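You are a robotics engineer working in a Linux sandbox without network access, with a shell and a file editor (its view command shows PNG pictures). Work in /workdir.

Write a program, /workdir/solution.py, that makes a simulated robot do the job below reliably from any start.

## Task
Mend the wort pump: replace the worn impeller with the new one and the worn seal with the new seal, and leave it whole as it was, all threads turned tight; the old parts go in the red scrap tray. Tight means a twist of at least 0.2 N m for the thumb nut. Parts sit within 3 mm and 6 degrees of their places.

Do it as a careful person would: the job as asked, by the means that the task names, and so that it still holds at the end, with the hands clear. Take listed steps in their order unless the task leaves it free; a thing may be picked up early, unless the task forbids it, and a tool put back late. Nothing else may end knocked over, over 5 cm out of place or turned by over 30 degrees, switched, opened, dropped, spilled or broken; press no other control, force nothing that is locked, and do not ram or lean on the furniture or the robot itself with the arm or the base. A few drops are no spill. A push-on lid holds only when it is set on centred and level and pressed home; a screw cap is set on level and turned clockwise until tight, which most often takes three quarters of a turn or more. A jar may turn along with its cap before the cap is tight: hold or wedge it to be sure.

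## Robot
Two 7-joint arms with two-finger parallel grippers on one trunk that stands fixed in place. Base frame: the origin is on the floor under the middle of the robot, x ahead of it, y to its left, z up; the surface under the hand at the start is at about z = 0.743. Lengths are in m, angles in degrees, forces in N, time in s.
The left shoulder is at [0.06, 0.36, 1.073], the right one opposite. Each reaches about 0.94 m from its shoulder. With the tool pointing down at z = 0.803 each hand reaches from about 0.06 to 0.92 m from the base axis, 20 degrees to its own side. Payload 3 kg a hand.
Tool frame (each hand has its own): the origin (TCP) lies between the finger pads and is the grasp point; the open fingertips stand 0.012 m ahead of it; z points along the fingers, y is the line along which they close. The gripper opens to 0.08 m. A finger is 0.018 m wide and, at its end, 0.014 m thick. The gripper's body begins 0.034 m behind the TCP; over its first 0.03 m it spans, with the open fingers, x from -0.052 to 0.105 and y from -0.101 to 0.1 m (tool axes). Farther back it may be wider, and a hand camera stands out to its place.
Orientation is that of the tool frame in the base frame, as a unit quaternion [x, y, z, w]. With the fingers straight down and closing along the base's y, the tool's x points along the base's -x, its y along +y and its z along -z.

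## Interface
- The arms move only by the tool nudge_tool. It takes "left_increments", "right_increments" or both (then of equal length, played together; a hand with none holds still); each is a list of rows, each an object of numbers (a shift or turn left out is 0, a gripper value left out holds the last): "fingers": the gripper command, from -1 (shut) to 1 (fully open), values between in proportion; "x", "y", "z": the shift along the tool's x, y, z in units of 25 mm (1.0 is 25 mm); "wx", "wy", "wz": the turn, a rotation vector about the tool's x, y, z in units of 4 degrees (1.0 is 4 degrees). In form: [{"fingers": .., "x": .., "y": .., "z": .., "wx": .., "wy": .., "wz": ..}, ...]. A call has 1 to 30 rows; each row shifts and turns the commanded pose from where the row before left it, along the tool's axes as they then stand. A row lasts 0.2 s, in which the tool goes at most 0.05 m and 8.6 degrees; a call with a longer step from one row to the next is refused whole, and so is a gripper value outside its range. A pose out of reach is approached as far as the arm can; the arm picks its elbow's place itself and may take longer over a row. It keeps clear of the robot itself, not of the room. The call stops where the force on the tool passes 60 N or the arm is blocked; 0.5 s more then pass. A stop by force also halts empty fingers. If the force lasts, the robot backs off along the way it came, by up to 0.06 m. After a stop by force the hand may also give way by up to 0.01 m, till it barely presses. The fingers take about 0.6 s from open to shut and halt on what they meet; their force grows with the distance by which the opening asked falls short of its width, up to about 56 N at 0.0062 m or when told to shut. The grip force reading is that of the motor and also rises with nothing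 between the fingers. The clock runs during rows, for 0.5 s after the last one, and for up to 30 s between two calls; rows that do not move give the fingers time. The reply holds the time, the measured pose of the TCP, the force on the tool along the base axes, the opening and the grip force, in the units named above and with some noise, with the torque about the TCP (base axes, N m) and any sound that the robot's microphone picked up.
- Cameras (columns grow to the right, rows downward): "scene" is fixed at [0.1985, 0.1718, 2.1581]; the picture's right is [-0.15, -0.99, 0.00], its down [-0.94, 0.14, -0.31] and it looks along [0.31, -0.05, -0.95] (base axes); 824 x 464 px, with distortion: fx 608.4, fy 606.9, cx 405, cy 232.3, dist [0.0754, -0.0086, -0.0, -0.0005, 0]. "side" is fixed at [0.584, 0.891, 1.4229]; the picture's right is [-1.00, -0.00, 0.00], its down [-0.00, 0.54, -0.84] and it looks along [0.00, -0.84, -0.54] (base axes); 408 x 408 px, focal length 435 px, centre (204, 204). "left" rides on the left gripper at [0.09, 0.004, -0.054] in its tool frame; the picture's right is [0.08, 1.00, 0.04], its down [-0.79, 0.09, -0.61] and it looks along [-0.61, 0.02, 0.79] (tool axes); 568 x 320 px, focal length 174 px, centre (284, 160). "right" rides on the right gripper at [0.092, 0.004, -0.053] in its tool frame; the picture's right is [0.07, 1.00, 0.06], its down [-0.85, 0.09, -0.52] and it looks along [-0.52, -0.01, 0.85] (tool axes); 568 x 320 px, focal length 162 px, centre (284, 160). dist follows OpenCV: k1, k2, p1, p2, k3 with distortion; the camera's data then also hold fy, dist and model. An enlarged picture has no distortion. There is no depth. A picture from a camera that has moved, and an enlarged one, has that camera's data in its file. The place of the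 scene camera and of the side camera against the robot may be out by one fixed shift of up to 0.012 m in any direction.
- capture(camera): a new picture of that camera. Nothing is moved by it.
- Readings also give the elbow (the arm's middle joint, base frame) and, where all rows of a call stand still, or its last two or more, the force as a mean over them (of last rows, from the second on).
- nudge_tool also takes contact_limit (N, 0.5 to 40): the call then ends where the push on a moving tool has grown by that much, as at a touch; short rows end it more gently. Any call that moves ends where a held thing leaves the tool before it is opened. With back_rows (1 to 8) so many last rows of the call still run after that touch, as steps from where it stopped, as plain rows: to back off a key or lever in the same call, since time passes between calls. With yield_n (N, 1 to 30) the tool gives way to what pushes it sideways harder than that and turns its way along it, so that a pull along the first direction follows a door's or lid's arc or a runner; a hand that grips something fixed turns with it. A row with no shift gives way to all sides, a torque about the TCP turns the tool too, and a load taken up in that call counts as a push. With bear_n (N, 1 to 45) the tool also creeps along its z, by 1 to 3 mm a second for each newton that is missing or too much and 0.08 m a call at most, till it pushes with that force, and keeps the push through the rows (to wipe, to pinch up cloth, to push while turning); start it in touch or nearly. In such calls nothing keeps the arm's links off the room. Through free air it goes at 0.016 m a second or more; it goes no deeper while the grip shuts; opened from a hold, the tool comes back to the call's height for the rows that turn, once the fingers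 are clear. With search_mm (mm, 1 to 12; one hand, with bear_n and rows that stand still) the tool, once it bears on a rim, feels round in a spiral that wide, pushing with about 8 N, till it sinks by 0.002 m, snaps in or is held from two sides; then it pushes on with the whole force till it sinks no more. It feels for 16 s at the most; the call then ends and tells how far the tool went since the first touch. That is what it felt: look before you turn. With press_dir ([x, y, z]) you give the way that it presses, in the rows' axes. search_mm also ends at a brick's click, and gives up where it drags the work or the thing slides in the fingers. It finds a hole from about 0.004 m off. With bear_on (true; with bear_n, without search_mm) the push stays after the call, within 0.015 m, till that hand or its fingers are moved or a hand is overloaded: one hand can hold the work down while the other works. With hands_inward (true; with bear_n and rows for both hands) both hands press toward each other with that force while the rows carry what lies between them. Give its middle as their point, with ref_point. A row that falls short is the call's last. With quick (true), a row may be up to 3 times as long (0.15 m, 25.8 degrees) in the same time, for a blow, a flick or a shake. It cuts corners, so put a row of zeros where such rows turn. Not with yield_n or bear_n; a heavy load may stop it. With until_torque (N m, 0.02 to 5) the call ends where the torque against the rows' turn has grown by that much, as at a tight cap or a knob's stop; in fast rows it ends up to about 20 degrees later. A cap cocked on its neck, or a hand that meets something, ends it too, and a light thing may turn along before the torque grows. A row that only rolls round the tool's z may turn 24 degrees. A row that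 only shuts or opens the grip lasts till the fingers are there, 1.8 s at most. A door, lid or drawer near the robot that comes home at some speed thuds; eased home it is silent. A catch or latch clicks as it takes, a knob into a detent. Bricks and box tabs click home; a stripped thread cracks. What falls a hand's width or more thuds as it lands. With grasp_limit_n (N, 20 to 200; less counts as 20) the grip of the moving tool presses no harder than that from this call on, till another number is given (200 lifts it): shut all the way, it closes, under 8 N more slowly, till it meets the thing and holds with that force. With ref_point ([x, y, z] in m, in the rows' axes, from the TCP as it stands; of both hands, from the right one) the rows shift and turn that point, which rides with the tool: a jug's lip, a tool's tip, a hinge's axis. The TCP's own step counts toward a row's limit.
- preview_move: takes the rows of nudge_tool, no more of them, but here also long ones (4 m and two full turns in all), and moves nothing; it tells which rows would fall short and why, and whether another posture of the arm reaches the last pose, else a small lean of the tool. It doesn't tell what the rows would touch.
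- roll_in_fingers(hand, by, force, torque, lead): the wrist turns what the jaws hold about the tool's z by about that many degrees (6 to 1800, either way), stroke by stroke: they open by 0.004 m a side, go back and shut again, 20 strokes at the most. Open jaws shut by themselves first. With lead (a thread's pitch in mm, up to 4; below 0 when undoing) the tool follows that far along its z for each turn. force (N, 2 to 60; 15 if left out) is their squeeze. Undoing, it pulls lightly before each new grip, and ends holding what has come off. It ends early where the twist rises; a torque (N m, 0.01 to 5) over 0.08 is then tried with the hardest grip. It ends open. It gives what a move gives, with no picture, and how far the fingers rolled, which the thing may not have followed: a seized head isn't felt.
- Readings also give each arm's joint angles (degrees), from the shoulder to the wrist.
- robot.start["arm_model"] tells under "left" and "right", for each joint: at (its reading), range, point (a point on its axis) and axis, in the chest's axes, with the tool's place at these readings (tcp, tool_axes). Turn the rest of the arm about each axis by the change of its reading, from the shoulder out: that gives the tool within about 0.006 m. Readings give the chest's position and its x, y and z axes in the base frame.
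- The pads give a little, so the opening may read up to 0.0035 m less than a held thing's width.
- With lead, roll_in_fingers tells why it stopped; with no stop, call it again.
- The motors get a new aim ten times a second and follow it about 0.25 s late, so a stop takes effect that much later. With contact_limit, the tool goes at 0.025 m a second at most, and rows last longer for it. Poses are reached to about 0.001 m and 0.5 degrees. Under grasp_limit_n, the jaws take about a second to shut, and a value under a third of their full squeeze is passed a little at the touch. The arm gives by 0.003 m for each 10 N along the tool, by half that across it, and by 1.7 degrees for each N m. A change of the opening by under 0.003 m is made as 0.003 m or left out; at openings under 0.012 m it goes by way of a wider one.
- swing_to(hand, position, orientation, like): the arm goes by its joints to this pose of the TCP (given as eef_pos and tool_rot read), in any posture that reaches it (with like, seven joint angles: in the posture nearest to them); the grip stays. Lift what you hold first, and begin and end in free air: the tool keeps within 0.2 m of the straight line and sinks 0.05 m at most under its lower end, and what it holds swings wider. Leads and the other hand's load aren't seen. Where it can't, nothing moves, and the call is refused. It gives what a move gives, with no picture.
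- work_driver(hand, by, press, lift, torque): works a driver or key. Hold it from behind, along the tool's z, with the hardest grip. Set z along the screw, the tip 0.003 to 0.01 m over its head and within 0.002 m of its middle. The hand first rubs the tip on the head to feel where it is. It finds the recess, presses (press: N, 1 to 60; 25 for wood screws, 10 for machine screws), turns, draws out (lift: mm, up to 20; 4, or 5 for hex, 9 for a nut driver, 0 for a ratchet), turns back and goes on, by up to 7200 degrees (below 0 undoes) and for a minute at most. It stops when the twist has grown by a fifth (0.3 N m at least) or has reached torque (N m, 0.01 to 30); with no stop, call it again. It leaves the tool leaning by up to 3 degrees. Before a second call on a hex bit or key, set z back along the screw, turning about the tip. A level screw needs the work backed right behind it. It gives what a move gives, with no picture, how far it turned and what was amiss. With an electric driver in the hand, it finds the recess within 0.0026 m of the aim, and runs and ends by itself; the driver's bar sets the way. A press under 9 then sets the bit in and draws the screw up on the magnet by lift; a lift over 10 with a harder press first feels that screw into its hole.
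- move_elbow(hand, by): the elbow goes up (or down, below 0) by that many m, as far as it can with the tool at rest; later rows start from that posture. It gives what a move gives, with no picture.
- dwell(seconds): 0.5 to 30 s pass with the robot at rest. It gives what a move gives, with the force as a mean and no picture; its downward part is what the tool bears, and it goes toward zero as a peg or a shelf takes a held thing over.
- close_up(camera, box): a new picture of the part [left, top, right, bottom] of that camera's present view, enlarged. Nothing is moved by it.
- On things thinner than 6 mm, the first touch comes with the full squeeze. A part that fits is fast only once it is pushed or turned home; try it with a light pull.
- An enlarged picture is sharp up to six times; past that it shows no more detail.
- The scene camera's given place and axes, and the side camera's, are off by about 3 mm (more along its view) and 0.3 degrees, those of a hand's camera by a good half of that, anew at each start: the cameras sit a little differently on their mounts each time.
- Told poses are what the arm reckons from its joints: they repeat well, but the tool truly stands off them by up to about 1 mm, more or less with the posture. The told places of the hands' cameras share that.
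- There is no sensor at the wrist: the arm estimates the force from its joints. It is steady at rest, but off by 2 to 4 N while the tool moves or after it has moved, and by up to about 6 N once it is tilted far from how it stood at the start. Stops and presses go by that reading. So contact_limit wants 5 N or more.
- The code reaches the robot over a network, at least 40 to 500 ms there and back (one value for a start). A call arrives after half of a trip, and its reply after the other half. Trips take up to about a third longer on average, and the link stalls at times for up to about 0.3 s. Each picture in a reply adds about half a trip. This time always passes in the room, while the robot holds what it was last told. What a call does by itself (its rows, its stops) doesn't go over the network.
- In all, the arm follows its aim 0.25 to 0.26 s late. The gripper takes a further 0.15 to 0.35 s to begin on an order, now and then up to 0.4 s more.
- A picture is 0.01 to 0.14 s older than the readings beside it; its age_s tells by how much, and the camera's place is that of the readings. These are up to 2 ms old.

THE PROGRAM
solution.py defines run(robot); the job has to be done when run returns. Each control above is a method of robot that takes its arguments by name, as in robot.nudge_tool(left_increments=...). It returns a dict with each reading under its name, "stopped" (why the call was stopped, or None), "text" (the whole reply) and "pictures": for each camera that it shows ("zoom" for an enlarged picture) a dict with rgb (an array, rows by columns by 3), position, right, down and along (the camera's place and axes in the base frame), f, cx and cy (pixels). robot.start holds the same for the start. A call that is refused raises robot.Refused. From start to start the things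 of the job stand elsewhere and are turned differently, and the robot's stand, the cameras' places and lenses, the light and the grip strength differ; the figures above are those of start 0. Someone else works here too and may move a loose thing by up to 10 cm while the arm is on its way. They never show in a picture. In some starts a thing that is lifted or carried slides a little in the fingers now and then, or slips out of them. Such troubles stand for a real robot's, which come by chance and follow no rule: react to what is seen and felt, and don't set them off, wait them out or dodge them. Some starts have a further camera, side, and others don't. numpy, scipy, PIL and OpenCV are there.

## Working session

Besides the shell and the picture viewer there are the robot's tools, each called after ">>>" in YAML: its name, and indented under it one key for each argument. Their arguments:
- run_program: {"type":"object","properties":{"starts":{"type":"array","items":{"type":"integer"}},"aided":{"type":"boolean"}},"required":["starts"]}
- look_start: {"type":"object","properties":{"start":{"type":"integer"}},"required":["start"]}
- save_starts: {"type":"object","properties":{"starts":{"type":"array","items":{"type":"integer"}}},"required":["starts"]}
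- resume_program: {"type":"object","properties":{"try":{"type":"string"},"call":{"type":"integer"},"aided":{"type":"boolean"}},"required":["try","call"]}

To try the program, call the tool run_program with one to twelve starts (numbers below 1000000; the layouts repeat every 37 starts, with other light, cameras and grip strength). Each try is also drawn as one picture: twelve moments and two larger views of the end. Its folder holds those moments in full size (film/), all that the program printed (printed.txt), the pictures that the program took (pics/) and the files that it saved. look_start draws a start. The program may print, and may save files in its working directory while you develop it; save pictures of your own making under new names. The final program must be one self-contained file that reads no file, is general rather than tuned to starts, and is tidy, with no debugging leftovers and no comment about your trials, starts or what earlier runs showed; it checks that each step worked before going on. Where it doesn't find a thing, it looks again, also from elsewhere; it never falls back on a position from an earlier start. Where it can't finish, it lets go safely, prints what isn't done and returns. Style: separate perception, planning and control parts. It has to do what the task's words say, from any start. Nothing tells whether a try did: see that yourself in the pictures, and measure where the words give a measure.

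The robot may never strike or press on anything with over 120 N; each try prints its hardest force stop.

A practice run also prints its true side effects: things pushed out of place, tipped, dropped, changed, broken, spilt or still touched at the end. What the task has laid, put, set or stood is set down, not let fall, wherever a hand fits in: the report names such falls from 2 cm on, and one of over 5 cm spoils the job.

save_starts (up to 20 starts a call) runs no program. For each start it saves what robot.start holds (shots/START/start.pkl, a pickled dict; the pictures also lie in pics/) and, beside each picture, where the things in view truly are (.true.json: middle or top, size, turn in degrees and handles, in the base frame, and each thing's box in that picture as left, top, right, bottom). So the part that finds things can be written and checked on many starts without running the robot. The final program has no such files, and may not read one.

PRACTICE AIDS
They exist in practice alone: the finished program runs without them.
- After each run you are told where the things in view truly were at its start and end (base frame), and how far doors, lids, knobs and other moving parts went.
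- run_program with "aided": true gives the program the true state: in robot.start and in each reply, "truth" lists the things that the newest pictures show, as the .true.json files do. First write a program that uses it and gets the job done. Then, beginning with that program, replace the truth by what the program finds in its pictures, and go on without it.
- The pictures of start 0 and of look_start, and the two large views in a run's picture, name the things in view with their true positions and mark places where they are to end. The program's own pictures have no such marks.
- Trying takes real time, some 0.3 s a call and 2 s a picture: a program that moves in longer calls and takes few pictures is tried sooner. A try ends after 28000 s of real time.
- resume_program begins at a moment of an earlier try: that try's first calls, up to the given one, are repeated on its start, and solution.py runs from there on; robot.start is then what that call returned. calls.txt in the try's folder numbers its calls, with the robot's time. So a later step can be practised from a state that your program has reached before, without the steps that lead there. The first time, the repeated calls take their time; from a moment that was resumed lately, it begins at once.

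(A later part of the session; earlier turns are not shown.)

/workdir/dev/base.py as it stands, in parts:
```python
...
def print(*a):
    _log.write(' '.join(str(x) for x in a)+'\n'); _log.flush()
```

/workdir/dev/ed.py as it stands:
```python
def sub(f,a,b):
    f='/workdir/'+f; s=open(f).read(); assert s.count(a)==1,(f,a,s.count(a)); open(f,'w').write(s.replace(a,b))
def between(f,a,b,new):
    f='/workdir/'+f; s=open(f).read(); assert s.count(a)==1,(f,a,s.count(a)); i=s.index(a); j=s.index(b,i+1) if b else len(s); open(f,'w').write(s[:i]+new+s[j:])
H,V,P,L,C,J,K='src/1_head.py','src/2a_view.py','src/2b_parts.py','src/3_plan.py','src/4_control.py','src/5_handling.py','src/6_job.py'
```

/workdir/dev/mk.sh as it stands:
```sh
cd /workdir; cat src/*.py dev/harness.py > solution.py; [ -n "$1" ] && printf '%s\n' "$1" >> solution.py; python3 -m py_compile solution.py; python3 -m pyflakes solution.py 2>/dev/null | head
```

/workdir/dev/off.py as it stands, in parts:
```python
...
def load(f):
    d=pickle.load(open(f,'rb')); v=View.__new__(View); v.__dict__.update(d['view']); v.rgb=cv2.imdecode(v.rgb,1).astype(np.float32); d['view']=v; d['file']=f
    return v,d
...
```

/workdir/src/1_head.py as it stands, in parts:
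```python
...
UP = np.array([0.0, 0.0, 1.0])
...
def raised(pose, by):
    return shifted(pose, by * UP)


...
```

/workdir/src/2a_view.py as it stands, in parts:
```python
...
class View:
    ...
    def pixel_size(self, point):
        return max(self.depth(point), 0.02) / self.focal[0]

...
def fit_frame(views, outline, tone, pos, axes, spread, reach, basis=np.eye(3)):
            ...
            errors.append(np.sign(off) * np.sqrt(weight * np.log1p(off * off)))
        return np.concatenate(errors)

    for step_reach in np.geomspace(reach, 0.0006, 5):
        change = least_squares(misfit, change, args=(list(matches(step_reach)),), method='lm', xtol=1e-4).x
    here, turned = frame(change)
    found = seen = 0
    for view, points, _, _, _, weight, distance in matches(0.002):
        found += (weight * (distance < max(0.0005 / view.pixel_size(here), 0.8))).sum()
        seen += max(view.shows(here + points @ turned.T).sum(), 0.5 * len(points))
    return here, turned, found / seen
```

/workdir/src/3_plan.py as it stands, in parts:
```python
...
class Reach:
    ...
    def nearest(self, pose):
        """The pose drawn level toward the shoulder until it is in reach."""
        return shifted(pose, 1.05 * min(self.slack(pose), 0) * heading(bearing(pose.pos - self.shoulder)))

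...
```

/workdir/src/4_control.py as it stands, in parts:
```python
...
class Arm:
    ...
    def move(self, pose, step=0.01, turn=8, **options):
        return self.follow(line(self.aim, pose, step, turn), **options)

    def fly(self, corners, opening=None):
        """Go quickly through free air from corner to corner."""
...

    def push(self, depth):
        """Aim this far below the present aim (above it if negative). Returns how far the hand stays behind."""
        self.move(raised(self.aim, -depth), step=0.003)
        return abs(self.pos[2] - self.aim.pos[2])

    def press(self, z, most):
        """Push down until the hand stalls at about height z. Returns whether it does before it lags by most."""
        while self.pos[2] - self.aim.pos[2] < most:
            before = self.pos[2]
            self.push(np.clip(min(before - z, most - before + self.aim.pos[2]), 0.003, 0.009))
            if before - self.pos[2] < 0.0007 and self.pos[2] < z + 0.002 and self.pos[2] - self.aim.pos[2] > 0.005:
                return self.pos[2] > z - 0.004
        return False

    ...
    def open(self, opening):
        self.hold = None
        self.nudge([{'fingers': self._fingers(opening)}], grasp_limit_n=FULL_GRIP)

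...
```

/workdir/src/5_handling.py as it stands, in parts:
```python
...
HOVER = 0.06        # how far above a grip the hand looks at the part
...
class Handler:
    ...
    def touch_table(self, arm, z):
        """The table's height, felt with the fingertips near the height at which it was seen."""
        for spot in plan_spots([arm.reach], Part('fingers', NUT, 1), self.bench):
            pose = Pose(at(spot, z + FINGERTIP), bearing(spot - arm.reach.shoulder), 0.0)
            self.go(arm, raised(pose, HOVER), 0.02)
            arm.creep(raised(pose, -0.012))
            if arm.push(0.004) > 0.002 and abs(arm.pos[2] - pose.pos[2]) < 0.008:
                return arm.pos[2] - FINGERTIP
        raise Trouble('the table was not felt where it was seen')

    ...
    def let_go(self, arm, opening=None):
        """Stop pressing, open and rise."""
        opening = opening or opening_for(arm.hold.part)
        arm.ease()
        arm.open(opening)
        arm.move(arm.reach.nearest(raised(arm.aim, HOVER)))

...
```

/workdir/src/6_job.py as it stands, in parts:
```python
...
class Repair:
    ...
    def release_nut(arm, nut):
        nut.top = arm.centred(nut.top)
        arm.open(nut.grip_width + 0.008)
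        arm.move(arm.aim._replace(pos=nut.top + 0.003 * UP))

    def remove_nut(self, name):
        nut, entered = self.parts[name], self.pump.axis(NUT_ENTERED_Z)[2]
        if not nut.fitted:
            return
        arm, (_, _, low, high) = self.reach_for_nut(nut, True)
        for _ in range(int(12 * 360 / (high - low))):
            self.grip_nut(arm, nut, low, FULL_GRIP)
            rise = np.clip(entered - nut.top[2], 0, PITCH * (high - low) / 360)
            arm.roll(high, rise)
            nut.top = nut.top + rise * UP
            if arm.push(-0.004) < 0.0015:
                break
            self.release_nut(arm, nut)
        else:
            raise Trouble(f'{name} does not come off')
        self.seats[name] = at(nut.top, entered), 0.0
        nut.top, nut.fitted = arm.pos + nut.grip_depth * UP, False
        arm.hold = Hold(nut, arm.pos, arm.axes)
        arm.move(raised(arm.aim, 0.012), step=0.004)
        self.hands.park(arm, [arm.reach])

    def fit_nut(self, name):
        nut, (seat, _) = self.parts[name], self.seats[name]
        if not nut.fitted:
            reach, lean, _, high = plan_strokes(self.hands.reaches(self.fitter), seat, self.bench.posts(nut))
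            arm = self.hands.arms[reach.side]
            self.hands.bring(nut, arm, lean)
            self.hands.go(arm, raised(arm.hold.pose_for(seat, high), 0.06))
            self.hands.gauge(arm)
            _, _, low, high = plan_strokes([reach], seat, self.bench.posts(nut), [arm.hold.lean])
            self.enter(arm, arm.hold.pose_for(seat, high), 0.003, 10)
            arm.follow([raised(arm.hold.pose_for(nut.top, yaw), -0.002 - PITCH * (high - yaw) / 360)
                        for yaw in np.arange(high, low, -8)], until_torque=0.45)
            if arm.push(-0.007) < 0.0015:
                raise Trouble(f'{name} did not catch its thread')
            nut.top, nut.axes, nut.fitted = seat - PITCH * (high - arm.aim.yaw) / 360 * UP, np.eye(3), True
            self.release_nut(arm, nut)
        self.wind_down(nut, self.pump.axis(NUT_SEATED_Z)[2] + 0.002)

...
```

View /workdir/view/a.png

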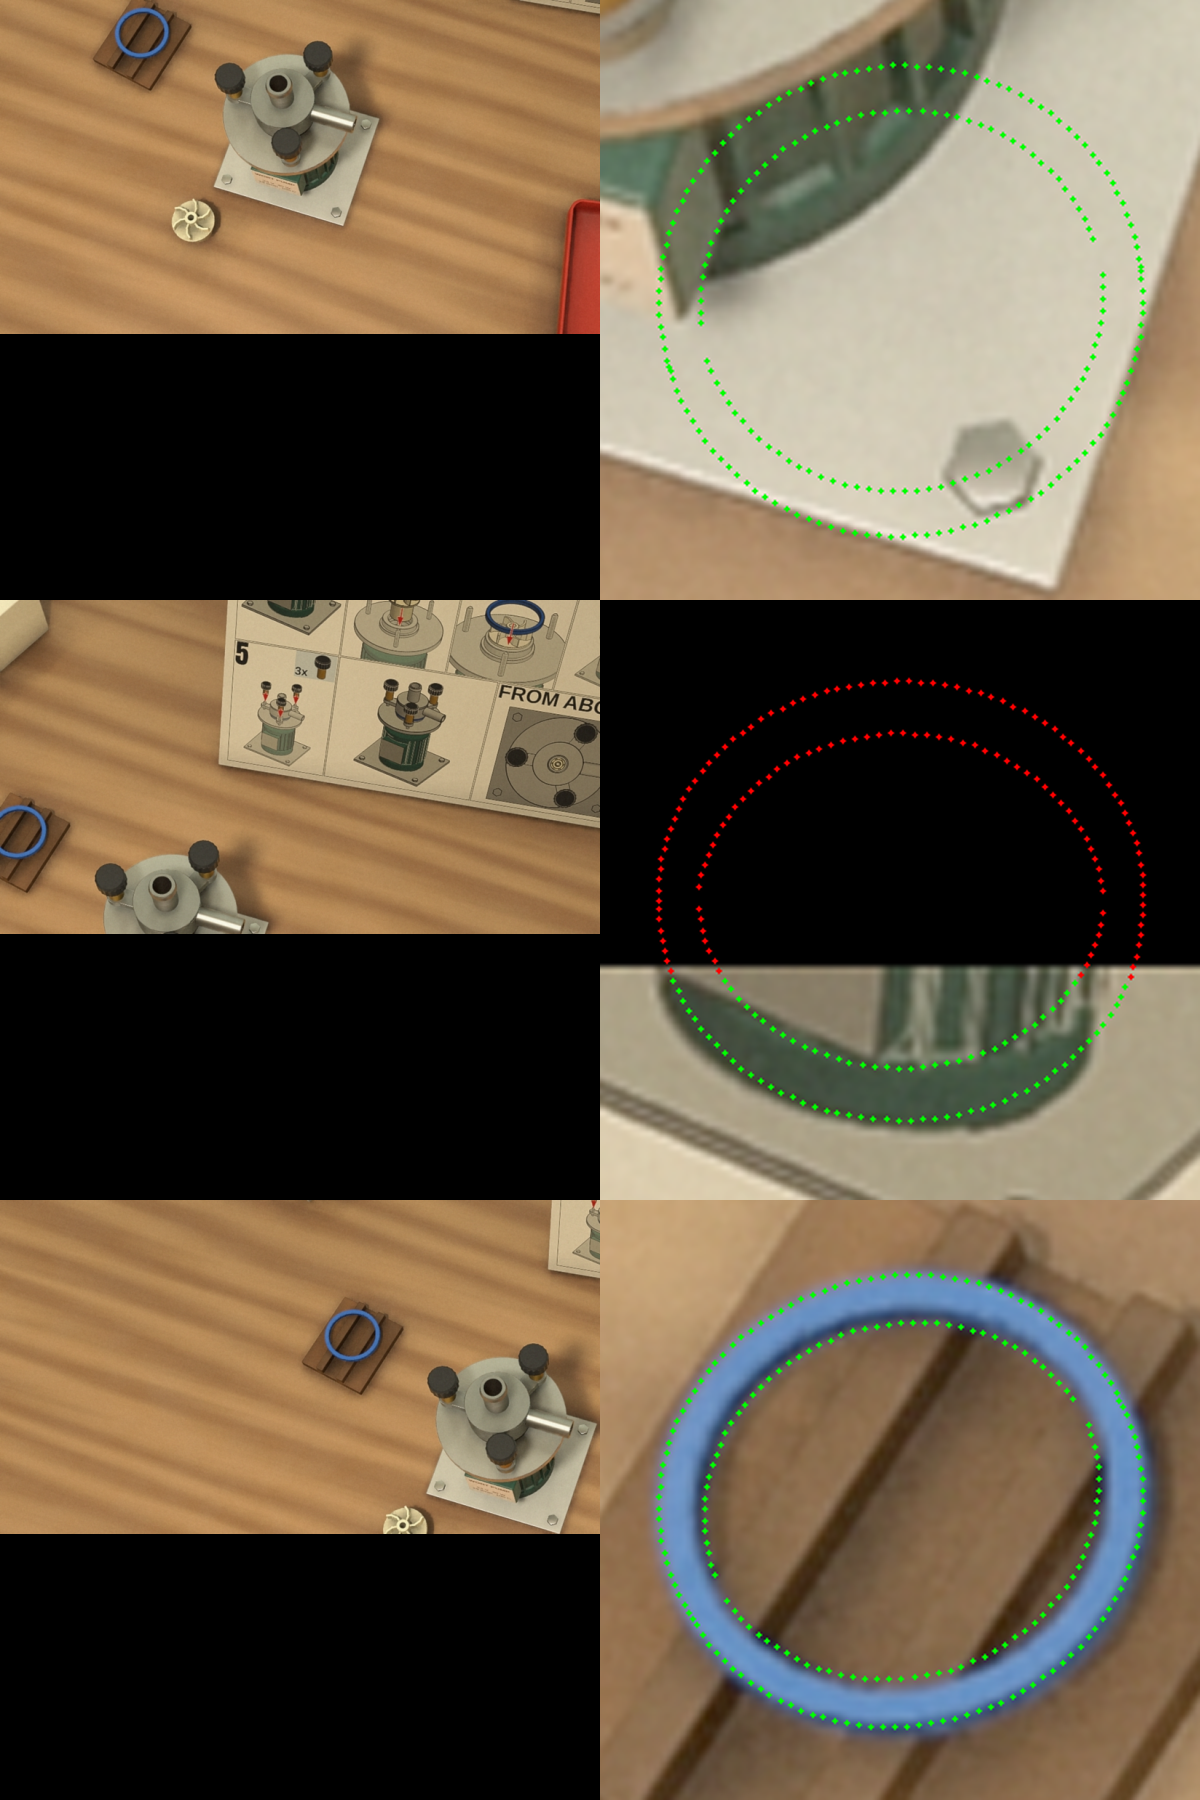

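```bash
cd /workdir && python3 - <<'E'
exec(open('dev/ed.py').read())
sub(V,"view.pixel_size(here), 0.8))","view.pixel_size(here), 1.3))")
sub(V,"0.5 * len(points))","0.7 * len(points))")
between(C,"    def push(self, depth):","    def press(",'''    def push(self, depth):
        """Aim this far below the present aim (above it if negative). Returns whether the hand goes along."""
        before, self._free_moves = self.pos[2], 0
        self.move(raised(self.aim, -depth), step=0.003)
        return (before - self.pos[2]) / depth > 0.55

''')
sub(J,"if arm.push(0.004) > 0.002 and","if not arm.push(0.004) and")
sub(K,"            if arm.push(-0.004) < 0.0015:\n","            if arm.push(-0.004) and arm.push(-0.008):\n")
sub(K,"        arm.move(raised(arm.aim, 0.012), step=0.004)\n","")
sub(K,"if arm.push(-0.007) < 0.0015:","if arm.push(-0.008):")
sub(K,"        arm.move(arm.aim._replace(pos=nut.top + 0.003 * UP))","        arm.fly([arm.aim._replace(pos=nut.top + 0.003 * UP)])")
sub(J,"        arm.move(arm.reach.nearest(raised(arm.aim, HOVER)))","        arm.fly([raised(arm.aim, 0.005), raised(arm.aim, 0.015), arm.reach.nearest(raised(arm.aim, HOVER))])")
E
sh dev/mk.sh
```

```text
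(no output)
```

>>> run_program:
  starts: [0,1,5,7]
  aided: true

```text
start 0: the program ran to its end; ended at 416 s after 229 calls; force stops 1, the hardest at 60 N; side effects: none; picture: runs/034_start0/film.png
truly, at the start (base frame, m): new impeller middle [0.571, 0.304, 0.766], turned 157.0 degrees; new seal middle [0.792, 0.355, 0.761], turned -165.0 degrees; pump cover middle [0.68, 0.163, 0.924], turned -89.0 degrees; thumb nut middle [0.729, 0.147, 0.92], turned 138.0 degrees; thumb nut middle [0.679, 0.223, 0.92], turned -109.0 degrees; thumb nut middle [0.632, 0.145, 0.92], turned 109.0 degrees; worn seal middle [0.68, 0.169, 0.887], turned -89.0 degrees; scrap tray top [0.69, -0.105, 0.748], turned -106.0 degrees
truly, at the end (base frame, m): new impeller middle [0.571, 0.304, 0.766], turned 157.0 degrees; new seal middle [0.792, 0.355, 0.761], turned -165.0 degrees; pump cover middle [0.486, 0.45, 0.778], turned -89.0 degrees; thumb nut middle [0.473, 0.173, 0.765], turned -117.0 degrees; thumb nut middle [0.502, 0.067, 0.765], turned -19.0 degrees; thumb nut middle [0.651, 0.398, 0.765], turned -132.0 degrees; worn impeller middle [0.68, 0.169, 0.885], turned -89.0 degrees; worn seal middle [0.68, 0.169, 0.887], turned -89.0 degrees; scrap tray top [0.69, -0.105, 0.748], turned -106.0 degrees; seal rest middle [0.791, 0.354, 0.751], turned -69.0 degrees
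Gave up, as no hand can get at the worn impeller. Not done: scrap the worn impeller, scrap the worn seal, fit the new impeller, fit the new seal, put the cover on, put nut 1 on, put nut 2 on, put nut 3 on, tighten the nuts, draw the hands back

start 1: the program ran to its end; ended at 268 s after 149 calls; force stops 0; side effects: pump nut is still touched; picture: runs/034_start1/film.png
truly, at the start (base frame, m): new impeller middle [0.561, 0.274, 0.758], turned -103.0 degrees; new seal middle [0.65, 0.441, 0.758], turned 137.0 degrees; pump cover middle [0.638, 0.159, 0.898], turned -92.0 degrees; thumb nut middle [0.681, 0.143, 0.894], turned -92.0 degrees; thumb nut middle [0.64, 0.212, 0.894], turned -92.0 degrees; thumb nut middle [0.594, 0.146, 0.894], turned -92.0 degrees; scrap tray top [0.618, -0.066, 0.742], turned -91.0 degrees; seal rest middle [0.649, 0.444, 0.747], turned -133.0 degrees
truly, at the end (base frame, m): new impeller middle [0.561, 0.274, 0.758], turned -103.0 degrees; new seal middle [0.65, 0.441, 0.758], turned 137.0 degrees; pump cover middle [0.637, 0.159, 0.898], turned -92.0 degrees; thumb nut middle [0.456, 0.235, 0.774], turned 31.0 degrees; thumb nut middle [0.457, 0.098, 0.757], turned -2.0 degrees; thumb nut middle [0.594, 0.146, 0.894], turned -92.0 degrees; scrap tray top [0.618, -0.066, 0.742], turned -91.0 degrees; seal rest middle [0.649, 0.444, 0.747], turned -133.0 degrees; red scrap tray middle [0.618, -0.066, 0.754], turned -91.0 degrees
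Gave up, as something is in the way of the nut 2. Not done: take nut 2 off, take nut 3 off, take the cover off, scrap the worn impeller, scrap the worn seal, fit the new impeller, fit the new seal, put the cover on, put nut 1 on, put nut 2 on, put nut 3 on, tighten the nuts, draw the hands back

start 5: the program ran to its end; ended at 438 s after 212 calls; force stops 0; side effects: none; picture: runs/034_start5/film.png
truly, at the start (base frame, m): new impeller middle [0.617, 0.228, 0.764], turned -118.0 degrees; new seal middle [0.778, 0.384, 0.762], turned 174.0 degrees; pump cover middle [0.738, 0.169, 0.908], turned -81.0 degrees; thumb nut middle [0.785, 0.161, 0.904], turned -81.0 degrees; thumb nut middle [0.729, 0.223, 0.904], turned -81.0 degrees; thumb nut middle [0.697, 0.147, 0.905], turned 171.0 degrees; worn seal middle [0.737, 0.174, 0.874], turned -81.0 degrees; scrap tray top [0.738, -0.207, 0.747], turned -70.0 degrees
truly, at the end (base frame, m): new impeller middle [0.617, 0.228, 0.764], turned -118.0 degrees; new seal middle [0.778, 0.384, 0.762], turned 174.0 degrees; pump cover middle [0.471, 0.298, 0.775], turned -80.0 degrees; thumb nut middle [0.638, 0.01, 0.763], turned 23.0 degrees; thumb nut middle [0.547, 0.128, 0.763], turned 24.0 degrees; thumb nut middle [0.636, 0.355, 0.763], turned 156.0 degrees; worn impeller middle [0.737, 0.174, 0.873], turned -81.0 degrees; worn seal middle [0.737, 0.174, 0.874], turned -81.0 degrees; scrap tray top [0.738, -0.207, 0.747], turned -70.0 degrees; seal rest middle [0.772, 0.385, 0.751], turned -92.0 degrees
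Gave up, as no hand can get at the worn impeller. Not done: scrap the worn impeller, scrap the worn seal, fit the new impeller, fit the new seal, put the cover on, put nut 1 on, put nut 2 on, put nut 3 on, tighten the nuts, draw the hands back

start 7: the program ran to its end; ended at 427 s after 226 calls; force stops 0; side effects: none; picture: runs/034_start7/film.png
truly, at the start (base frame, m): new impeller middle [0.692, 0.468, 0.769], turned -141.0 degrees; new seal middle [0.807, 0.518, 0.765], turned -174.0 degrees; pump cover middle [0.672, 0.318, 0.924], turned -75.0 degrees; thumb nut middle [0.723, 0.314, 0.92], turned -75.0 degrees; thumb nut middle [0.657, 0.375, 0.921], turned 12.0 degrees; thumb nut middle [0.63, 0.29, 0.92], turned -75.0 degrees; worn impeller middle [0.671, 0.324, 0.886], turned -75.0 degrees; worn seal middle [0.671, 0.324, 0.887], turned -75.0 degrees; scrap tray top [0.661, 0.004, 0.75], turned -27.0 degrees
truly, at the end (base frame, m): new impeller middle [0.692, 0.468, 0.769], turned -141.0 degrees; new seal middle [0.807, 0.518, 0.765], turned -174.0 degrees; pump cover middle [0.428, 0.522, 0.781], turned -75.0 degrees; thumb nut middle [0.591, 0.517, 0.768], turned 45.0 degrees; thumb nut middle [0.47, 0.368, 0.768], turned -152.0 degrees; thumb nut middle [0.485, 0.232, 0.768], turned 30.0 degrees; worn impeller middle [0.671, 0.324, 0.886], turned -75.0 degrees; worn seal middle [0.671, 0.324, 0.887], turned -75.0 degrees; scrap tray top [0.661, 0.004, 0.75], turned -27.0 degrees; seal rest middle [0.805, 0.517, 0.754], turned -79.0 degrees
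Gave up, as no hand can get at the worn impeller. Not done: scrap the worn impeller, scrap the worn seal, fit the new impeller, fit the new seal, put the cover on, put nut 1 on, put nut 2 on, put nut 3 on, tighten the nuts, draw the hands back
```

```bash
cd /workdir && for s in 0 1 5 7; do echo "--$s"; sed -n '/take nut 1/,$p' runs/034_start$s/log.txt | grep -v ===== | cut -c1-150; done; grep -B2 -A1 "passed" runs/034_start0/raw.txt | cut -c1-170; tail -5 runs/034_start1/raw.txt | cut -c1-170
```

```text
--0
  77  144  . find_held [0.9, 0.89, 0.88, 0.88] 0.1s
  77  144 gauge  l y55 l0 w26.6 nut 1 [0.499  0.0645 0.8267] tilt 1/0 ERR [-2.  -2.5  2.7] dyaw 0.0 moved [-1.5 -1.6  2.6]
  83  151  . find_upright [0.96, 0.31] 0.1s
  83  151 sight True l y55 l0 w45.6 nut 1 [0.501  0.0673 0.7651] tilt 0/0 ERR [-1.   0.3  0.1] dyaw 0.0 moved [1.5 2.  0. ]
 143  264  . find_held [0.89, 0.89, 0.69, 0.68] 0.1s
 143  264 gauge  l y65 l0 w27.4 nut 2 [0.4677 0.168  0.828 ] tilt 0/1 ERR [-2.3 -3.   3. ] dyaw 0.0 moved [-1.6 -3.   3.2]
 149  272  . find_upright [0.99, 0.99] 0.1s
 149  272 sight True l y65 l0 w45.2 nut 2 [0.4718 0.1728 0.7651] tilt 0/0 ERR [-1.2 -0.2  0.1] dyaw 0.0 moved [0.7 2.5 0. ]
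 209  384  . find_held [0.95, 0.94, 0.94, 0.62] 0.2s
 209  384 gauge  l y75 l0 w27.4 nut 3 [0.6485 0.3916 0.827 ] tilt 1/0 ERR [-1.5 -3.4  3. ] dyaw 0.0 moved [-0.9 -3.8  2.4]
 215  391  . find_upright [1.0, 1.0] 0.1s
 215  391 sight True l y75 l0 w45.2 nut 3 [0.6503 0.3981 0.7651] tilt 0/0 ERR [-0.7  0.1  0.1] dyaw 0.0 moved [0.6 2.1 0. ]
 217  396  . find_upright [0.82, 0.3] 0.6s
 217  396 sight True l y-89 l0 w42.2 cover [0.68   0.1695 0.9243] tilt 0/0 ERR [0.1 0.2 0.3] dyaw 0.3 moved [-0.1  0.7  0. ]
 220  402 grasp True l y-89 l0 w24.3 cover [0.6804 0.1695 0.9243] tilt 0/0 ERR [-0.5  0.2  0.3] dyaw 0.3 
 223  408  . find_held [0.96, 0.95, 0.86, 0.8] 0.2s
 223  408 gauge  l y-89 l0 w24.3 cover [0.4863 0.4545 0.839 ] tilt 1/0 ERR [-0.6 -0.8  0. ] dyaw 0.1 moved [ 0.9 -1.2 -0.6]
 229  416  . find_upright [0.95, 0.51] 0.6s
 229  416 sight True l y-89 l0 w42.2 cover [0.486  0.4557 0.7783] tilt 0/0 ERR [ 0.1 -0.6  0.3] dyaw 0.2 moved [-0.2 -0.2  0. ]
 229  416 TROUBLE no hand can get at the worn impeller
--1
  81  145  . find_held [0.96, 0.96, 0.76, 0.76] 0.2s
  81  145 gauge  l y55 l0 w24.1 nut 1 [0.4535 0.0935 0.8197] tilt 0/1 ERR [-2.5 -2.5  2.7] dyaw 0.0 moved [-2.  -2.3  1.9]
  87  152  . find_upright [1.0, 0.3] 0.1s
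  87  152 sight True l y55 l0 w42.1 nut 1 [0.4574 0.0977 0.7574] tilt 0/0 ERR [ 0.4 -0.3  0.4] dyaw 0.0 moved [2.3 2.6 0. ]
 147  265  . find_held [0.95, 0.95, 0.95, 0.7] 0.1s
 147  265 gauge  l y80 l0 w23.8 nut 2 [0.4536 0.227  0.8181] tilt 1/0 ERR [-1.4 -3.   3.1] dyaw 0.0 moved [-0.8 -3.1  1.4]
 149  268 TROUBLE something is in the way of the nut 2
--5
  81  172  . find_held [0.94, 0.93, 0.93, 0.93] 0.1s
  81  172 gauge  l y70 l0 w24.6 nut 1 [0.5436 0.1232 0.8243] tilt 1/0 ERR [-1.4 -3.8  2.3] dyaw 0.0 moved [-1.7 -3.4  2.6]
  87  181  . find_upright [0.99, 0.29] 0.1s
  87  181 sight True l y70 l0 w42.6 nut 1 [0.5459 0.1278 0.7629] tilt 0/0 ERR [-1.1 -0.2 -0.1] dyaw 0.0 moved [1.2 3.  0. ]
 147  310  . find_held [0.74, 0.73, 0.73, 0.73] 0.1s
 147  310 gauge  l y65 l0 w24.6 nut 2 [0.6327 0.0002 0.8262] tilt 2/0 ERR [-3.3 -4.8  4.2] dyaw 0.0 moved [-2.8 -4.7  4.3]
 153  318  . find_upright [0.98, 0.3] 0.1s
 153  318 sight True l y65 l-2 w42.6 nut 2 [0.637  0.0087 0.7629] tilt 0/0 ERR [-1.  -1.3 -0.1] dyaw 0.0 moved [2.  3.5 0. ]
 192  401  . find_held [0.93, 0.92, 0.92, 0.8] 0.1s
 192  401 gauge  l y80 l0 w24.6 nut 3 [0.6338 0.3468 0.8258] tilt 1/0 ERR [-1.2 -4.2  2.8] dyaw 0.0 moved [-1.2 -4.7  2.6]
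 198  410  . find_upright [0.94, 0.31] 0.1s
 198  410 sight True l y80 l0 w42.6 nut 3 [0.6355 0.3538 0.7629] tilt 0/0 ERR [-0.5 -1.2 -0.1] dyaw 0.0 moved [0.5 3.1 0. ]
 200  416  . find_upright [0.85, 0.41] 0.6s
 200  416 sight True l y-81 l0 w39.7 cover [0.7371 0.1741 0.9083] tilt 0/0 ERR [ 0.1 -1.1  0.3] dyaw 0.6 moved [-0.2  0.4  0. ]
 203  422 grasp True l y-80 l0 w22.1 cover [0.737  0.1741 0.9083] tilt 0/0 ERR [ 0.  -1.1  0.3] dyaw 0.6 
 206  429  . find_held [0.91, 0.91, 0.76, 0.67] 0.2s
 206  429 gauge  l y-80 l0 w22.2 cover [0.4702 0.3045 0.8347] tilt 0/0 ERR [ 1.2 -0.7  0.7] dyaw 0.6 moved [0. 0. 0.]
 212  438  . find_upright [0.91, 0.39] 0.6s
 212  438 sight True l y-80 l0 w40.2 cover [0.4707 0.3031 0.775 ] tilt 0/0 ERR [ 0.8 -1.1  0. ] dyaw -0.3 moved [ 0.7 -1.   0. ]
 212  438 TROUBLE no hand can get at the worn impeller
--7
  74  142  . find_held [0.92, 0.92, 0.91, 0.91] 0.1s
  74  142 gauge  l y100 l0 w26.3 nut 1 [0.4692 0.3601 0.8305] tilt 1/0 ERR [ 0.2 -2.9  2.5] dyaw 0.0 moved [ 0.8 -4.   2.7]
  80  150  . find_upright [0.86, 0.36] 0.1s
  80  150 sight True l y100 l0 w44.4 nut 1 [0.4701 0.369  0.767 ] tilt 0/0 ERR [ 0.1  1.  -1. ] dyaw 0.0 moved [-0.2  2.9  0. ]
 140  268  . find_held [0.89, 0.89, 0.89, 0.89] 0.1s
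 140  268 gauge  l y95 l0 w26.6 nut 2 [0.5889 0.511  0.8324] tilt 1/0 ERR [-0.1 -2.   3.4] dyaw 0.0 moved [-0.3 -3.9  5.1]
 146  276  . find_upright [0.68, 0.25] 0.2s
 146  276 sight True l y95 l0 w44.4 nut 2 [0.5907 0.5199 0.767 ] tilt 0/0 ERR [-0.3  2.9 -1. ] dyaw 0.0 moved [-0.3  4.2  0. ]
 206  392  . find_held [0.91, 0.91, 0.91, 0.91] 0.1s
 206  392 gauge  l y75 l0 w26.3 nut 3 [0.4832 0.2272 0.8309] tilt 1/0 ERR [-0.8 -1.8  3.9] dyaw 0.0 moved [-1.4 -4.   4.1]
 212  400  . find_upright [0.79, 0.23] 0.1s
 212  400 sight True l y75 l0 w44.4 nut 3 [0.4859 0.2341 0.767 ] tilt 0/0 ERR [ 0.9  2.1 -1. ] dyaw 0.0 moved [0.8 3.8 0. ]
 214  406  . find_upright [0.67, 0.25] 0.5s
 214  406 sight True l y-75 l0 w41.4 cover [0.6705 0.3244 0.9232] tilt 0/0 ERR [ 0.2  0.3 -0.8] dyaw -0.0 moved [ 0.1 -0.6  0. ]
 217  412 grasp True l y-75 l0 w23.7 cover [0.6708 0.3245 0.9232] tilt 0/0 ERR [ 0.4  0.4 -0.8] dyaw -0.0 
 220  419  . find_held [0.93, 0.93, 0.75, 0.58] 0.2s
 220  419 gauge  l y-75 l0 w24.1 cover [0.425  0.5321 0.8423] tilt 1/0 ERR [-0.4  2.   0.3] dyaw 0.5 moved [-0.3  1.3  1.8]
 226  427  . find_upright [0.9, 0.29] 0.6s
 226  427 sight True l y-75 l0 w41.8 cover [0.4262 0.5298 0.78  ] tilt 0/0 ERR [-0.2  1.8 -1. ] dyaw 0.6 moved [ 0.8 -0.8  0. ]
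 226  427 TROUBLE no hand can get at the worn impeller
76 l n=14 dz=113.0 wz=30 f= [] p=[0.5004, 0.0659, 0.8435] F=[0.3, 1.0, 1.3] T=0.19 w=0.0266 
78 l n=5 dz=41.5 wz=0 f= [] p=[0.501, 0.0655, 0.8024] F=[-0.8, 2.0, 1.9] T=0.13 w=0.0266 
79 l n=9 dz=35.0 wz=0 f= [7] p=[0.5008, 0.0664, 0.7846] F=[-0.1, 0.6, 1.1] T=0.08 w=0.0266 stopped in row 7 (left hand): the force on the tool passed i
80 l n=1 dz=0.0 wz=0 f= [] p=[0.5008, 0.0664, 0.7846] F=[-0.3, 0.7, 1.1] T=0.08 w=0.0266 
144 l n=2 dz=-4.0 wz=0 f= [] p=[0.6802, 0.1422, 0.9216] F=[1.0, 1.1, 0.8] T=0.03 w=0.0238 
145 l n=3 dz=-8.0 wz=0 f= [] p=[0.6803, 0.1426, 0.9299] F=[0.5, -0.8, 0.9] T=0.17 w=0.0238 
146 l n=15 dz=94.7 wz=0 f= [] p=[0.4543, 0.2298, 0.8339] F=[0.3, 0.1, 0.1] T=0.12 w=0.0238 
148 l n=5 dz=40.6 wz=-0 f= [] p=[0.4564, 0.2346, 0.7952] F=[1.2, 1.6, 0.7] T=0.15 w=0.0238 
149 l n=9 dz=35.0 wz=0 f= [7] p=[0.4563, 0.2347, 0.7919] F=[1.5, 2.3, 1.0] T=0.11 w=0.0238 
```

```bash
cd /workdir && sed -n 145,152p runs/034_start1/calls.txt; grep -h "\[7\]" runs/034_start*/raw.txt | cut -c1-180 | head -40; cp solution.py /tmp/sol.py; cat > solution.py <<'E'
def run(robot):
    r=robot.nudge_tool(left_increments=[{'z':0.1555}]*9,contact_limit=7)
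    print(r['stopped']); print(r['text'][:600])
E
```

```text
145 260.8 s nudge_tool
146 264.6 s nudge_tool
147 264.7 s close_up
148 266.6 s nudge_tool
149 267.6 s nudge_tool
13 l n=19 dz=72.1 wz=0 f= [7] p=[0.515, 0.0813, 0.7556] F=[0.2, 0.5, 1.5] T=0.06 w=0.0205 stopped in row 18 (left hand): the force on the tool changed
21 l n=5 dz=16.0 wz=0 f= [7] p=[0.6794, 0.2228, 0.9446] F=[-0.9, 1.4, 2.0] T=0.24 w=0.0353 
79 l n=9 dz=35.0 wz=0 f= [7] p=[0.5008, 0.0664, 0.7846] F=[-0.1, 0.6, 1.1] T=0.08 w=0.0266 stopped in row 7 (left hand): the force on the tool passed i
87 l n=5 dz=16.0 wz=0 f= [7] p=[0.7292, 0.1478, 0.9435] F=[-1.3, 0.2, 1.3] T=0.18 w=0.0357 
145 l n=9 dz=35.0 wz=0 f= [7] p=[0.4723, 0.173, 0.7846] F=[-0.7, 2.1, 2.1] T=0.1 w=0.0274 stopped in row 7 (left hand): the force on the tool changed 
153 l n=5 dz=16.0 wz=0 f= [7] p=[0.6323, 0.1448, 0.9441] F=[-0.3, 2.1, 1.4] T=-0.04 w=0.0353 
211 l n=9 dz=35.0 wz=0 f= [7] p=[0.6508, 0.399, 0.7849] F=[0.3, -0.5, 2.5] T=0.1 w=0.0274 stopped in row 7 (left hand): the force on the tool changed 
219 l n=9 dz=35.0 wz=0 f= [7] p=[0.6806, 0.1696, 0.9436] F=[-1.7, 0.3, 1.7] T=-0.02 w=0.0422 
225 l n=9 dz=35.0 wz=0 f= [7] p=[0.4852, 0.4561, 0.7978] F=[-0.9, 1.8, -1.4] T=0.28 w=0.0243 stopped in row 8 (left hand): the force on the tool changed 
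13 l n=19 dz=72.0 wz=0 f= [7] p=[0.4404, 0.1396, 0.7504] F=[0.1, 0.0, 0.8] T=0.01 w=0.0202 stopped in row 18 (left hand): the force on the tool changed
25 l n=5 dz=16.0 wz=0 f= [7] p=[0.6404, 0.2127, 0.9158] F=[1.6, -1.1, 1.0] T=0.04 w=0.0322 
83 l n=9 dz=35.0 wz=0 f= [7] p=[0.457, 0.096, 0.7753] F=[0.4, -0.5, 1.1] T=0.12 w=0.0241 stopped in row 7 (left hand): the force on the tool changed 
91 l n=5 dz=16.0 wz=0 f= [7] p=[0.6808, 0.1426, 0.9151] F=[0.7, 1.0, 0.6] T=-0.16 w=0.032 
149 l n=9 dz=35.0 wz=0 f= [7] p=[0.4563, 0.2347, 0.7919] F=[1.5, 2.3, 1.0] T=0.11 w=0.0238 
13 l n=19 dz=72.4 wz=-0 f= [7] p=[0.5749, 0.0797, 0.7553] F=[0.3, 1.2, 2.5] T=0.21 w=0.0198 stopped in row 18 (left hand): the force on the tool changed
25 l n=5 dz=16.0 wz=0 f= [7] p=[0.7296, 0.2217, 0.9274] F=[-0.1, 0.7, 0.0] T=0.21 w=0.0328 
83 l n=9 dz=35.0 wz=0 f= [7] p=[0.5465, 0.1274, 0.7804] F=[-0.4, 1.2, 1.9] T=0.3 w=0.0246 stopped in row 6 (left hand): the force on the tool changed 
91 l n=5 dz=16.0 wz=0 f= [7] p=[0.785, 0.1601, 0.9253] F=[0.5, 1.0, 2.0] T=0.23 w=0.0326 
149 l n=9 dz=35.0 wz=0 f= [7] p=[0.6379, 0.0099, 0.7811] F=[-0.8, 0.3, 2.6] T=0.08 w=0.0246 stopped in row 6 (left hand): the force on the tool changed 
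157 l n=5 dz=16.0 wz=0 f= [7] p=[0.6972, 0.1456, 0.9264] F=[-1.1, 1.9, 0.4] T=0.22 w=0.0326 
194 l n=9 dz=35.0 wz=0 f= [7] p=[0.6361, 0.3546, 0.7807] F=[-0.8, 2.5, 1.2] T=0.29 w=0.0246 stopped in row 7 (left hand): the force on the tool changed 
202 l n=9 dz=35.0 wz=0 f= [7] p=[0.7374, 0.1738, 0.925] F=[0.0, 1.4, -0.3] T=0.22 w=0.0397 
208 l n=9 dz=35.0 wz=0 f= [7] p=[0.47, 0.3038, 0.7919] F=[-0.5, 1.9, -2.9] T=0.09 w=0.0222 stopped in row 7 (left hand): the force on the tool changed 
13 l n=19 dz=72.3 wz=-0 f= [7] p=[0.4856, 0.395, 0.7579] F=[-0.4, -0.2, 0.6] T=0.08 w=0.02 stopped in row 18 (left hand): the force on the tool changed
25 l n=5 dz=16.0 wz=0 f= [7] p=[0.6568, 0.3764, 0.9429] F=[0.4, -0.4, 0.2] T=0.04 w=0.0352 
76 l n=9 dz=35.0 wz=0 f= [7] p=[0.4699, 0.3697, 0.7864] F=[0.3, 0.1, 1.1] T=-0.03 w=0.0263 stopped in row 6 (left hand): the force on the tool changed 
84 l n=5 dz=16.0 wz=0 f= [7] p=[0.723, 0.3154, 0.9419] F=[0.1, 1.4, 1.5] T=-0.08 w=0.0344 
142 l n=9 dz=35.0 wz=0 f= [7] p=[0.5913, 0.519, 0.7857] F=[-0.4, 0.3, -1.9] T=0.1 w=0.0266 stopped in row 7 (left hand): the force on the tool changed 
150 l n=5 dz=16.0 wz=0 f= [7] p=[0.6302, 0.2911, 0.9416] F=[-0.1, 0.5, 0.1] T=0.04 w=0.0344 
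208 l n=9 dz=35.0 wz=0 f= [7] p=[0.4873, 0.234, 0.7865] F=[0.2, 0.3, -0.5] T=0.08 w=0.0263 stopped in row 6 (left hand): the force on the tool changed 
216 l n=9 dz=35.0 wz=0 f= [7] p=[0.6706, 0.3251, 0.9409] F=[-0.2, 1.0, 0.7] T=0.03 w=0.0414 
222 l n=9 dz=35.0 wz=0 f= [7] p=[0.4261, 0.5302, 0.798] F=[0.2, 0.5, -6.6] T=0.12 w=0.0241 stopped in row 7 (left hand): the force on the tool changed 
```

>>> resume_program:
  try: "034_start1"
  call: 148

```text
start 1: the program ran to its end; ended at 268 s after 1 calls; force stops 0; side effects: pump nut is still touched; picture: runs/035_start1/film.png
truly, at the start (base frame, m): new impeller middle [0.561, 0.274, 0.758], turned -103.0 degrees; new seal middle [0.65, 0.441, 0.758], turned 137.0 degrees; pump cover middle [0.638, 0.159, 0.898], turned -92.0 degrees; thumb nut middle [0.681, 0.143, 0.894], turned -92.0 degrees; thumb nut middle [0.64, 0.212, 0.894], turned -92.0 degrees; thumb nut middle [0.594, 0.146, 0.894], turned -92.0 degrees; scrap tray top [0.618, -0.066, 0.742], turned -91.0 degrees; seal rest middle [0.649, 0.444, 0.747], turned -133.0 degrees
truly, at the end (base frame, m): new impeller middle [0.561, 0.274, 0.758], turned -103.0 degrees; new seal middle [0.65, 0.441, 0.758], turned 137.0 degrees; pump cover middle [0.637, 0.159, 0.898], turned -92.0 degrees; thumb nut middle [0.456, 0.235, 0.774], turned 31.0 degrees; thumb nut middle [0.457, 0.098, 0.757], turned -2.0 degrees; thumb nut middle [0.594, 0.146, 0.894], turned -92.0 degrees; scrap tray top [0.618, -0.066, 0.742], turned -91.0 degrees; seal rest middle [0.649, 0.444, 0.747], turned -133.0 degrees; red scrap tray middle [0.618, -0.066, 0.754], turned -91.0 degrees
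None
clock: 267.6
left_eef_pos: [0.4564, 0.2345, 0.7923]
left_tool_rot: [-0.643, 0.766, 0.0, -0.004]
left_ft_force: [1.4, 2.5, 0.9]
left_torque: [-0.11, 0.17, 0.12]
left_width: 0.0238
left_gripper_force: 36.1
left_joint angles: [164.3, -18.1, -153.2, 150.5, -30.0, 15.5, 119.1]
left_elbow: [0.232, 0.3699, 1.3509]
left hand out of reach, approached as far as the arm can: row 2 (row 2: joint 1, 7 at its end (1 is at the shoulder); short by 0.006 m and 1.0 degrees)
right_eef_pos: [0.2801, -0.6, 1.1232]
right_tool_rot: [0.001, 1.0, 0.0, 0.0]
right_ft_force: [0.9, -1.2, 0.7]
right_torque: [0.2, 0.04, 0.1
```

```bash
cd /workdir && python3 - <<'E'
import pickle
d=pickle.load(open('shots/1/start.pkl','rb'))
for s in ('left','right'):
    m=d['arm_model'][s]; print(s,{k:m[k] for k in m})
E
sed -n '76,82p;86,91p;140,146p' runs/034_start1/raw.txt | cut -c1-100; cat > solution.py <<'E'
import numpy as np
def run(robot):
    def p(t,r): print(t,r['left_joint angles'],r['left_eef_pos'],r['left_elbow'],round(r['clock'],1),[l[:120] for l in r['text'].split('\n') if 'reach' in l] if 'text' in r else '')
    r=robot.start; p('start',r)
    for i in range(3):
        r=robot.nudge_tool(left_increments=[{'z':-1.5}]); p('up',r)
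    r=robot.swing_to(hand='left',position=r['left_eef_pos'],orientation=r['left_tool_rot'],like=[-17,-15,0,123,0,50,90]); p('swing',r)
    for i in range(3):
        r=robot.nudge_tool(left_increments=[{'wz':5.5}]*13); p('roll',r)
        r=robot.nudge_tool(left_increments=[{'wz':-5.5}]*13); p('roll',r)
    for i in range(3):
        r=robot.nudge_tool(left_increments=[{'z':1.5}]); p('down',r)
    for i in range(4):
        r=robot.nudge_tool(left_increments=[{'y':1}]); p('in',r)
E
```

```text
left {'at': [-4.77, -20.37, -0.1, 128.95, -0.04, 71.45, -4.89], 'range': [[-164.0, 164.0], [-99.0, 99.0], [-164.0, 164.0], [6.0, 174.0], [-164.0, 164.0], [-33.0, 179.0], [-209.0, 119.0]], 'point': [[0.06, 0.36, 0.0], [0.06, 0.36, 0.0], [-0.0496, 0.3508, 0.2962], [0.0274, 0.3574, 0.325], [0.4163, 0.3905, 0.2808], [0.4163, 0.3905, 0.2808], [0.5039, 0.3979, 0.1738]], 'axis': [[0.0, 0.0, -1.0], [-0.0832, 0.9965, 0.0], [0.3469, 0.029, -0.9374], [-0.0848, 0.9964, -0.0006], [-0.9445, -0.0802, 0.3186], [-0.0845, 0.9964, 0.0001], [0.0005, 0.0, 1.0]], 'slides': [False, False, False, False, False, False, False], 'tcp': [0.5039, 0.3979, 0.0738], 'tool_axes': [[-1.0, 0.0007, 0.0005], [0.0007, 1.0, 0.0], [-0.0005, 0.0, -1.0]]}
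right {'at': [26.33, 6.91, 4.11, 90.0, -0.51, 83.09, 30.53], 'range': [[-164.0, 164.0], [-99.0, 99.0], [-164.0, 164.0], [6.0, 174.0], [-164.0, 164.0], [-33.0, 179.0], [-209.0, 119.0]], 'point': [[0.06, -0.36, 0.0], [0.06, -0.36, 0.0], [0.0941, -0.3431, 0.3137], [0.1647, -0.3016, 0.3038], [0.5021, -0.1039, 0.3397], [0.5021, -0.1039, 0.3397], [0.578, -0.0593, 0.2327]], 'axis': [[0.0, 0.0, 1.0], [-0.4435, 0.8963, 0.0], [0.1078, 0.0534, 0.9927], [-0.5061, 0.8624, 0.0086], [0.8557, 0.5034, -0.1199], [-0.5071, 0.8619, -0.0002], [0.0004, 0.0, -1.0]], 'slides': [False, False, False, False, False, False, False], 'tcp': [0.5781, -0.0593, 0.1327], 'tool_axes': [[-1.0, 0.0011, -0.0004], [0.0011, 1.0, 0.0], [0.0004, 0.0, -1.0]]}
92 l n=1 dz=4.0 wz=0 f= [] p=[0.681, 0.1427, 0.9118] F=[0.5, 0.4, 0.8] T=-0.14 w=0.032 
93 l n=1 dz=0.0 wz=0 f=-1.0 [200] p=[0.681, 0.1426, 0.9118] F=[0.3, -0.1, 1.0] T=-0.11 w=0.0239 
94 l n=14 dz=-0.8 wz=-285 f= [] p=[0.6809, 0.1425, 0.9124] F=[0.9, -0.3, 0.9] T=0.16 w=0.0239 
95 l n=2 dz=-4.0 wz=0 f= [] p=[0.6809, 0.1425, 0.9124] F=[2.8, -1.7, -7.5] T=0.17 w=0.0239 
96 l n=1 dz=0.0 wz=0 f=-0.19 [200] p=[0.6814, 0.1423, 0.9137] F=[2.5, -1.6, 3.2] T=0.26 w=0.0317 
97 l n=1 dz=-0.9 wz=0 f= [] p=[0.6811, 0.1422, 0.9178] F=[0.3, -0.2, 0.0] T=0.19 w=0.032 
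98 l n=14 dz=0.0 wz=285 f= [] p=[0.6814, 0.1425, 0.9181] F=[0.4, 0.6, -0.2] T=0.01 w=0.032 
102 l n=2 dz=-4.0 wz=0 f= [] p=[0.6807, 0.1426, 0.9129] F=[5.6, -5.9, -6.7] T=0.15 w=0.0239 
103 l n=1 dz=0.0 wz=0 f=-0.19 [200] p=[0.6808, 0.1425, 0.9132] F=[1.9, -2.2, 0.5] T=0.16 w=0.0319 
104 l n=1 dz=-0.9 wz=0 f= [] p=[0.6809, 0.1434, 0.9187] F=[1.2, -0.5, 0.0] T=0.16 w=0.0319 
105 l n=14 dz=0.0 wz=285 f= [] p=[0.6809, 0.1431, 0.9185] F=[1.2, 1.1, -0.4] T=0.09 w=0.0319 
106 l n=1 dz=5.4 wz=0 f= [] p=[0.6806, 0.1424, 0.9131] F=[0.8, 0.8, 0.2] T=0.02 w=0.0319 
107 l n=1 dz=0.0 wz=0 f=-1.0 [200] p=[0.6807, 0.1427, 0.913] F=[0.6, 1.0, 0.0] T=0.03 w=0.0239 
```

>>> resume_program:
  try: "034_start1"
  call: 148

```text
start 1: the program crashed; ended at 269 s after 4 calls; force stops 0; side effects: pump nut is still touched; picture: runs/036_start1/film.png
truly, at the start (base frame, m): new impeller middle [0.561, 0.274, 0.758], turned -103.0 degrees; new seal middle [0.65, 0.441, 0.758], turned 137.0 degrees; pump cover middle [0.638, 0.159, 0.898], turned -92.0 degrees; thumb nut middle [0.681, 0.143, 0.894], turned -92.0 degrees; thumb nut middle [0.64, 0.212, 0.894], turned -92.0 degrees; thumb nut middle [0.594, 0.146, 0.894], turned -92.0 degrees; scrap tray top [0.618, -0.066, 0.742], turned -91.0 degrees; seal rest middle [0.649, 0.444, 0.747], turned -133.0 degrees
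truly, at the end (base frame, m): new impeller middle [0.561, 0.274, 0.758], turned -103.0 degrees; new seal middle [0.65, 0.441, 0.758], turned 137.0 degrees; pump cover middle [0.637, 0.159, 0.898], turned -92.0 degrees; thumb nut middle [0.456, 0.233, 0.888], turned 31.0 degrees; thumb nut middle [0.457, 0.098, 0.757], turned -2.0 degrees; thumb nut middle [0.594, 0.146, 0.894], turned -92.0 degrees; scrap tray top [0.618, -0.066, 0.742], turned -91.0 degrees; seal rest middle [0.649, 0.444, 0.747], turned -133.0 degrees; red scrap tray middle [0.618, -0.066, 0.754], turned -91.0 degrees
start [163.8, -17.5, -152.5, 150.7, -29.1, 15.9, 118.4] [0.4564, 0.2347, 0.7952] [0.2291, 0.369, 1.3521] 266.6 []
up [150.6, -11.4, -137.4, 152.5, -22.1, 20.2, 113.4] [0.4562, 0.2339, 0.8311] [0.194, 0.371, 1.3708] 267.5 []
up [142.4, -1.8, -125.5, 153.7, -2.9, 25.0, 99.6] [0.4562, 0.2347, 0.8686] [0.1469, 0.3418, 1.387] 268.3 []
up [139.1, 9.6, -119.2, 152.7, 15.3, 33.1, 86.8] [0.4563, 0.2342, 0.9052] [0.0971, 0.297, 1.3909] 269.1 []
Traceback (most recent call last):
  File "solution.py", line 7, in run
    r=robot.swing_to(hand='left',position=r['left_eef_pos'],orientation=r['left_tool_rot'],like=[-17,-15,0,123,0,50,90]); p('swing',r)
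Refused: it found no way there; nothing moved
```

```bash
cd /workdir && cat > solution.py <<'E'
import numpy as np
def run(robot):
    def p(t,r): print(t,r['left_joint angles'],r['left_elbow'],round(r['clock'],1),[l[:120] for l in r['text'].split('\n') if 'reach' in l] if 'text' in r else '')
    r=robot.start; p('start',r)
    r=robot.nudge_tool(left_increments=[{'z':-1.5}]*2); p('up',r)
    for i in range(3):
        r=robot.nudge_tool(left_increments=[{'wz':-5.48}]*13); p('roll',r)
        r=robot.nudge_tool(left_increments=[{'wz':5.48}]*13); p('roll',r)
    for i in range(2):
        r=robot.nudge_tool(left_increments=[{'wz':-2.37}]*30); p('slow',r)
        r=robot.nudge_tool(left_increments=[{'wz':2.37}]*30); p('slow',r)
    r=robot.nudge_tool(left_increments=[{'wz':-5.48}]*2); p('mid',r)
    for i in range(3):
        r=robot.nudge_tool(left_increments=[{'wz':-5.48}]*9); p('short',r)
        r=robot.nudge_tool(left_increments=[{'wz':5.48}]*9); p('short',r)
    r=robot.move_elbow(hand='left',by=0.1); p('elbow',r)
    q=r['left_joint angles']
    r=robot.swing_to(hand='left',position=r['left_eef_pos'],orientation=r['left_tool_rot'],like=[14,q[1],0,q[3],0,q[5],q[6]]); p('swing',r)
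E
```

```text
(no output)
```

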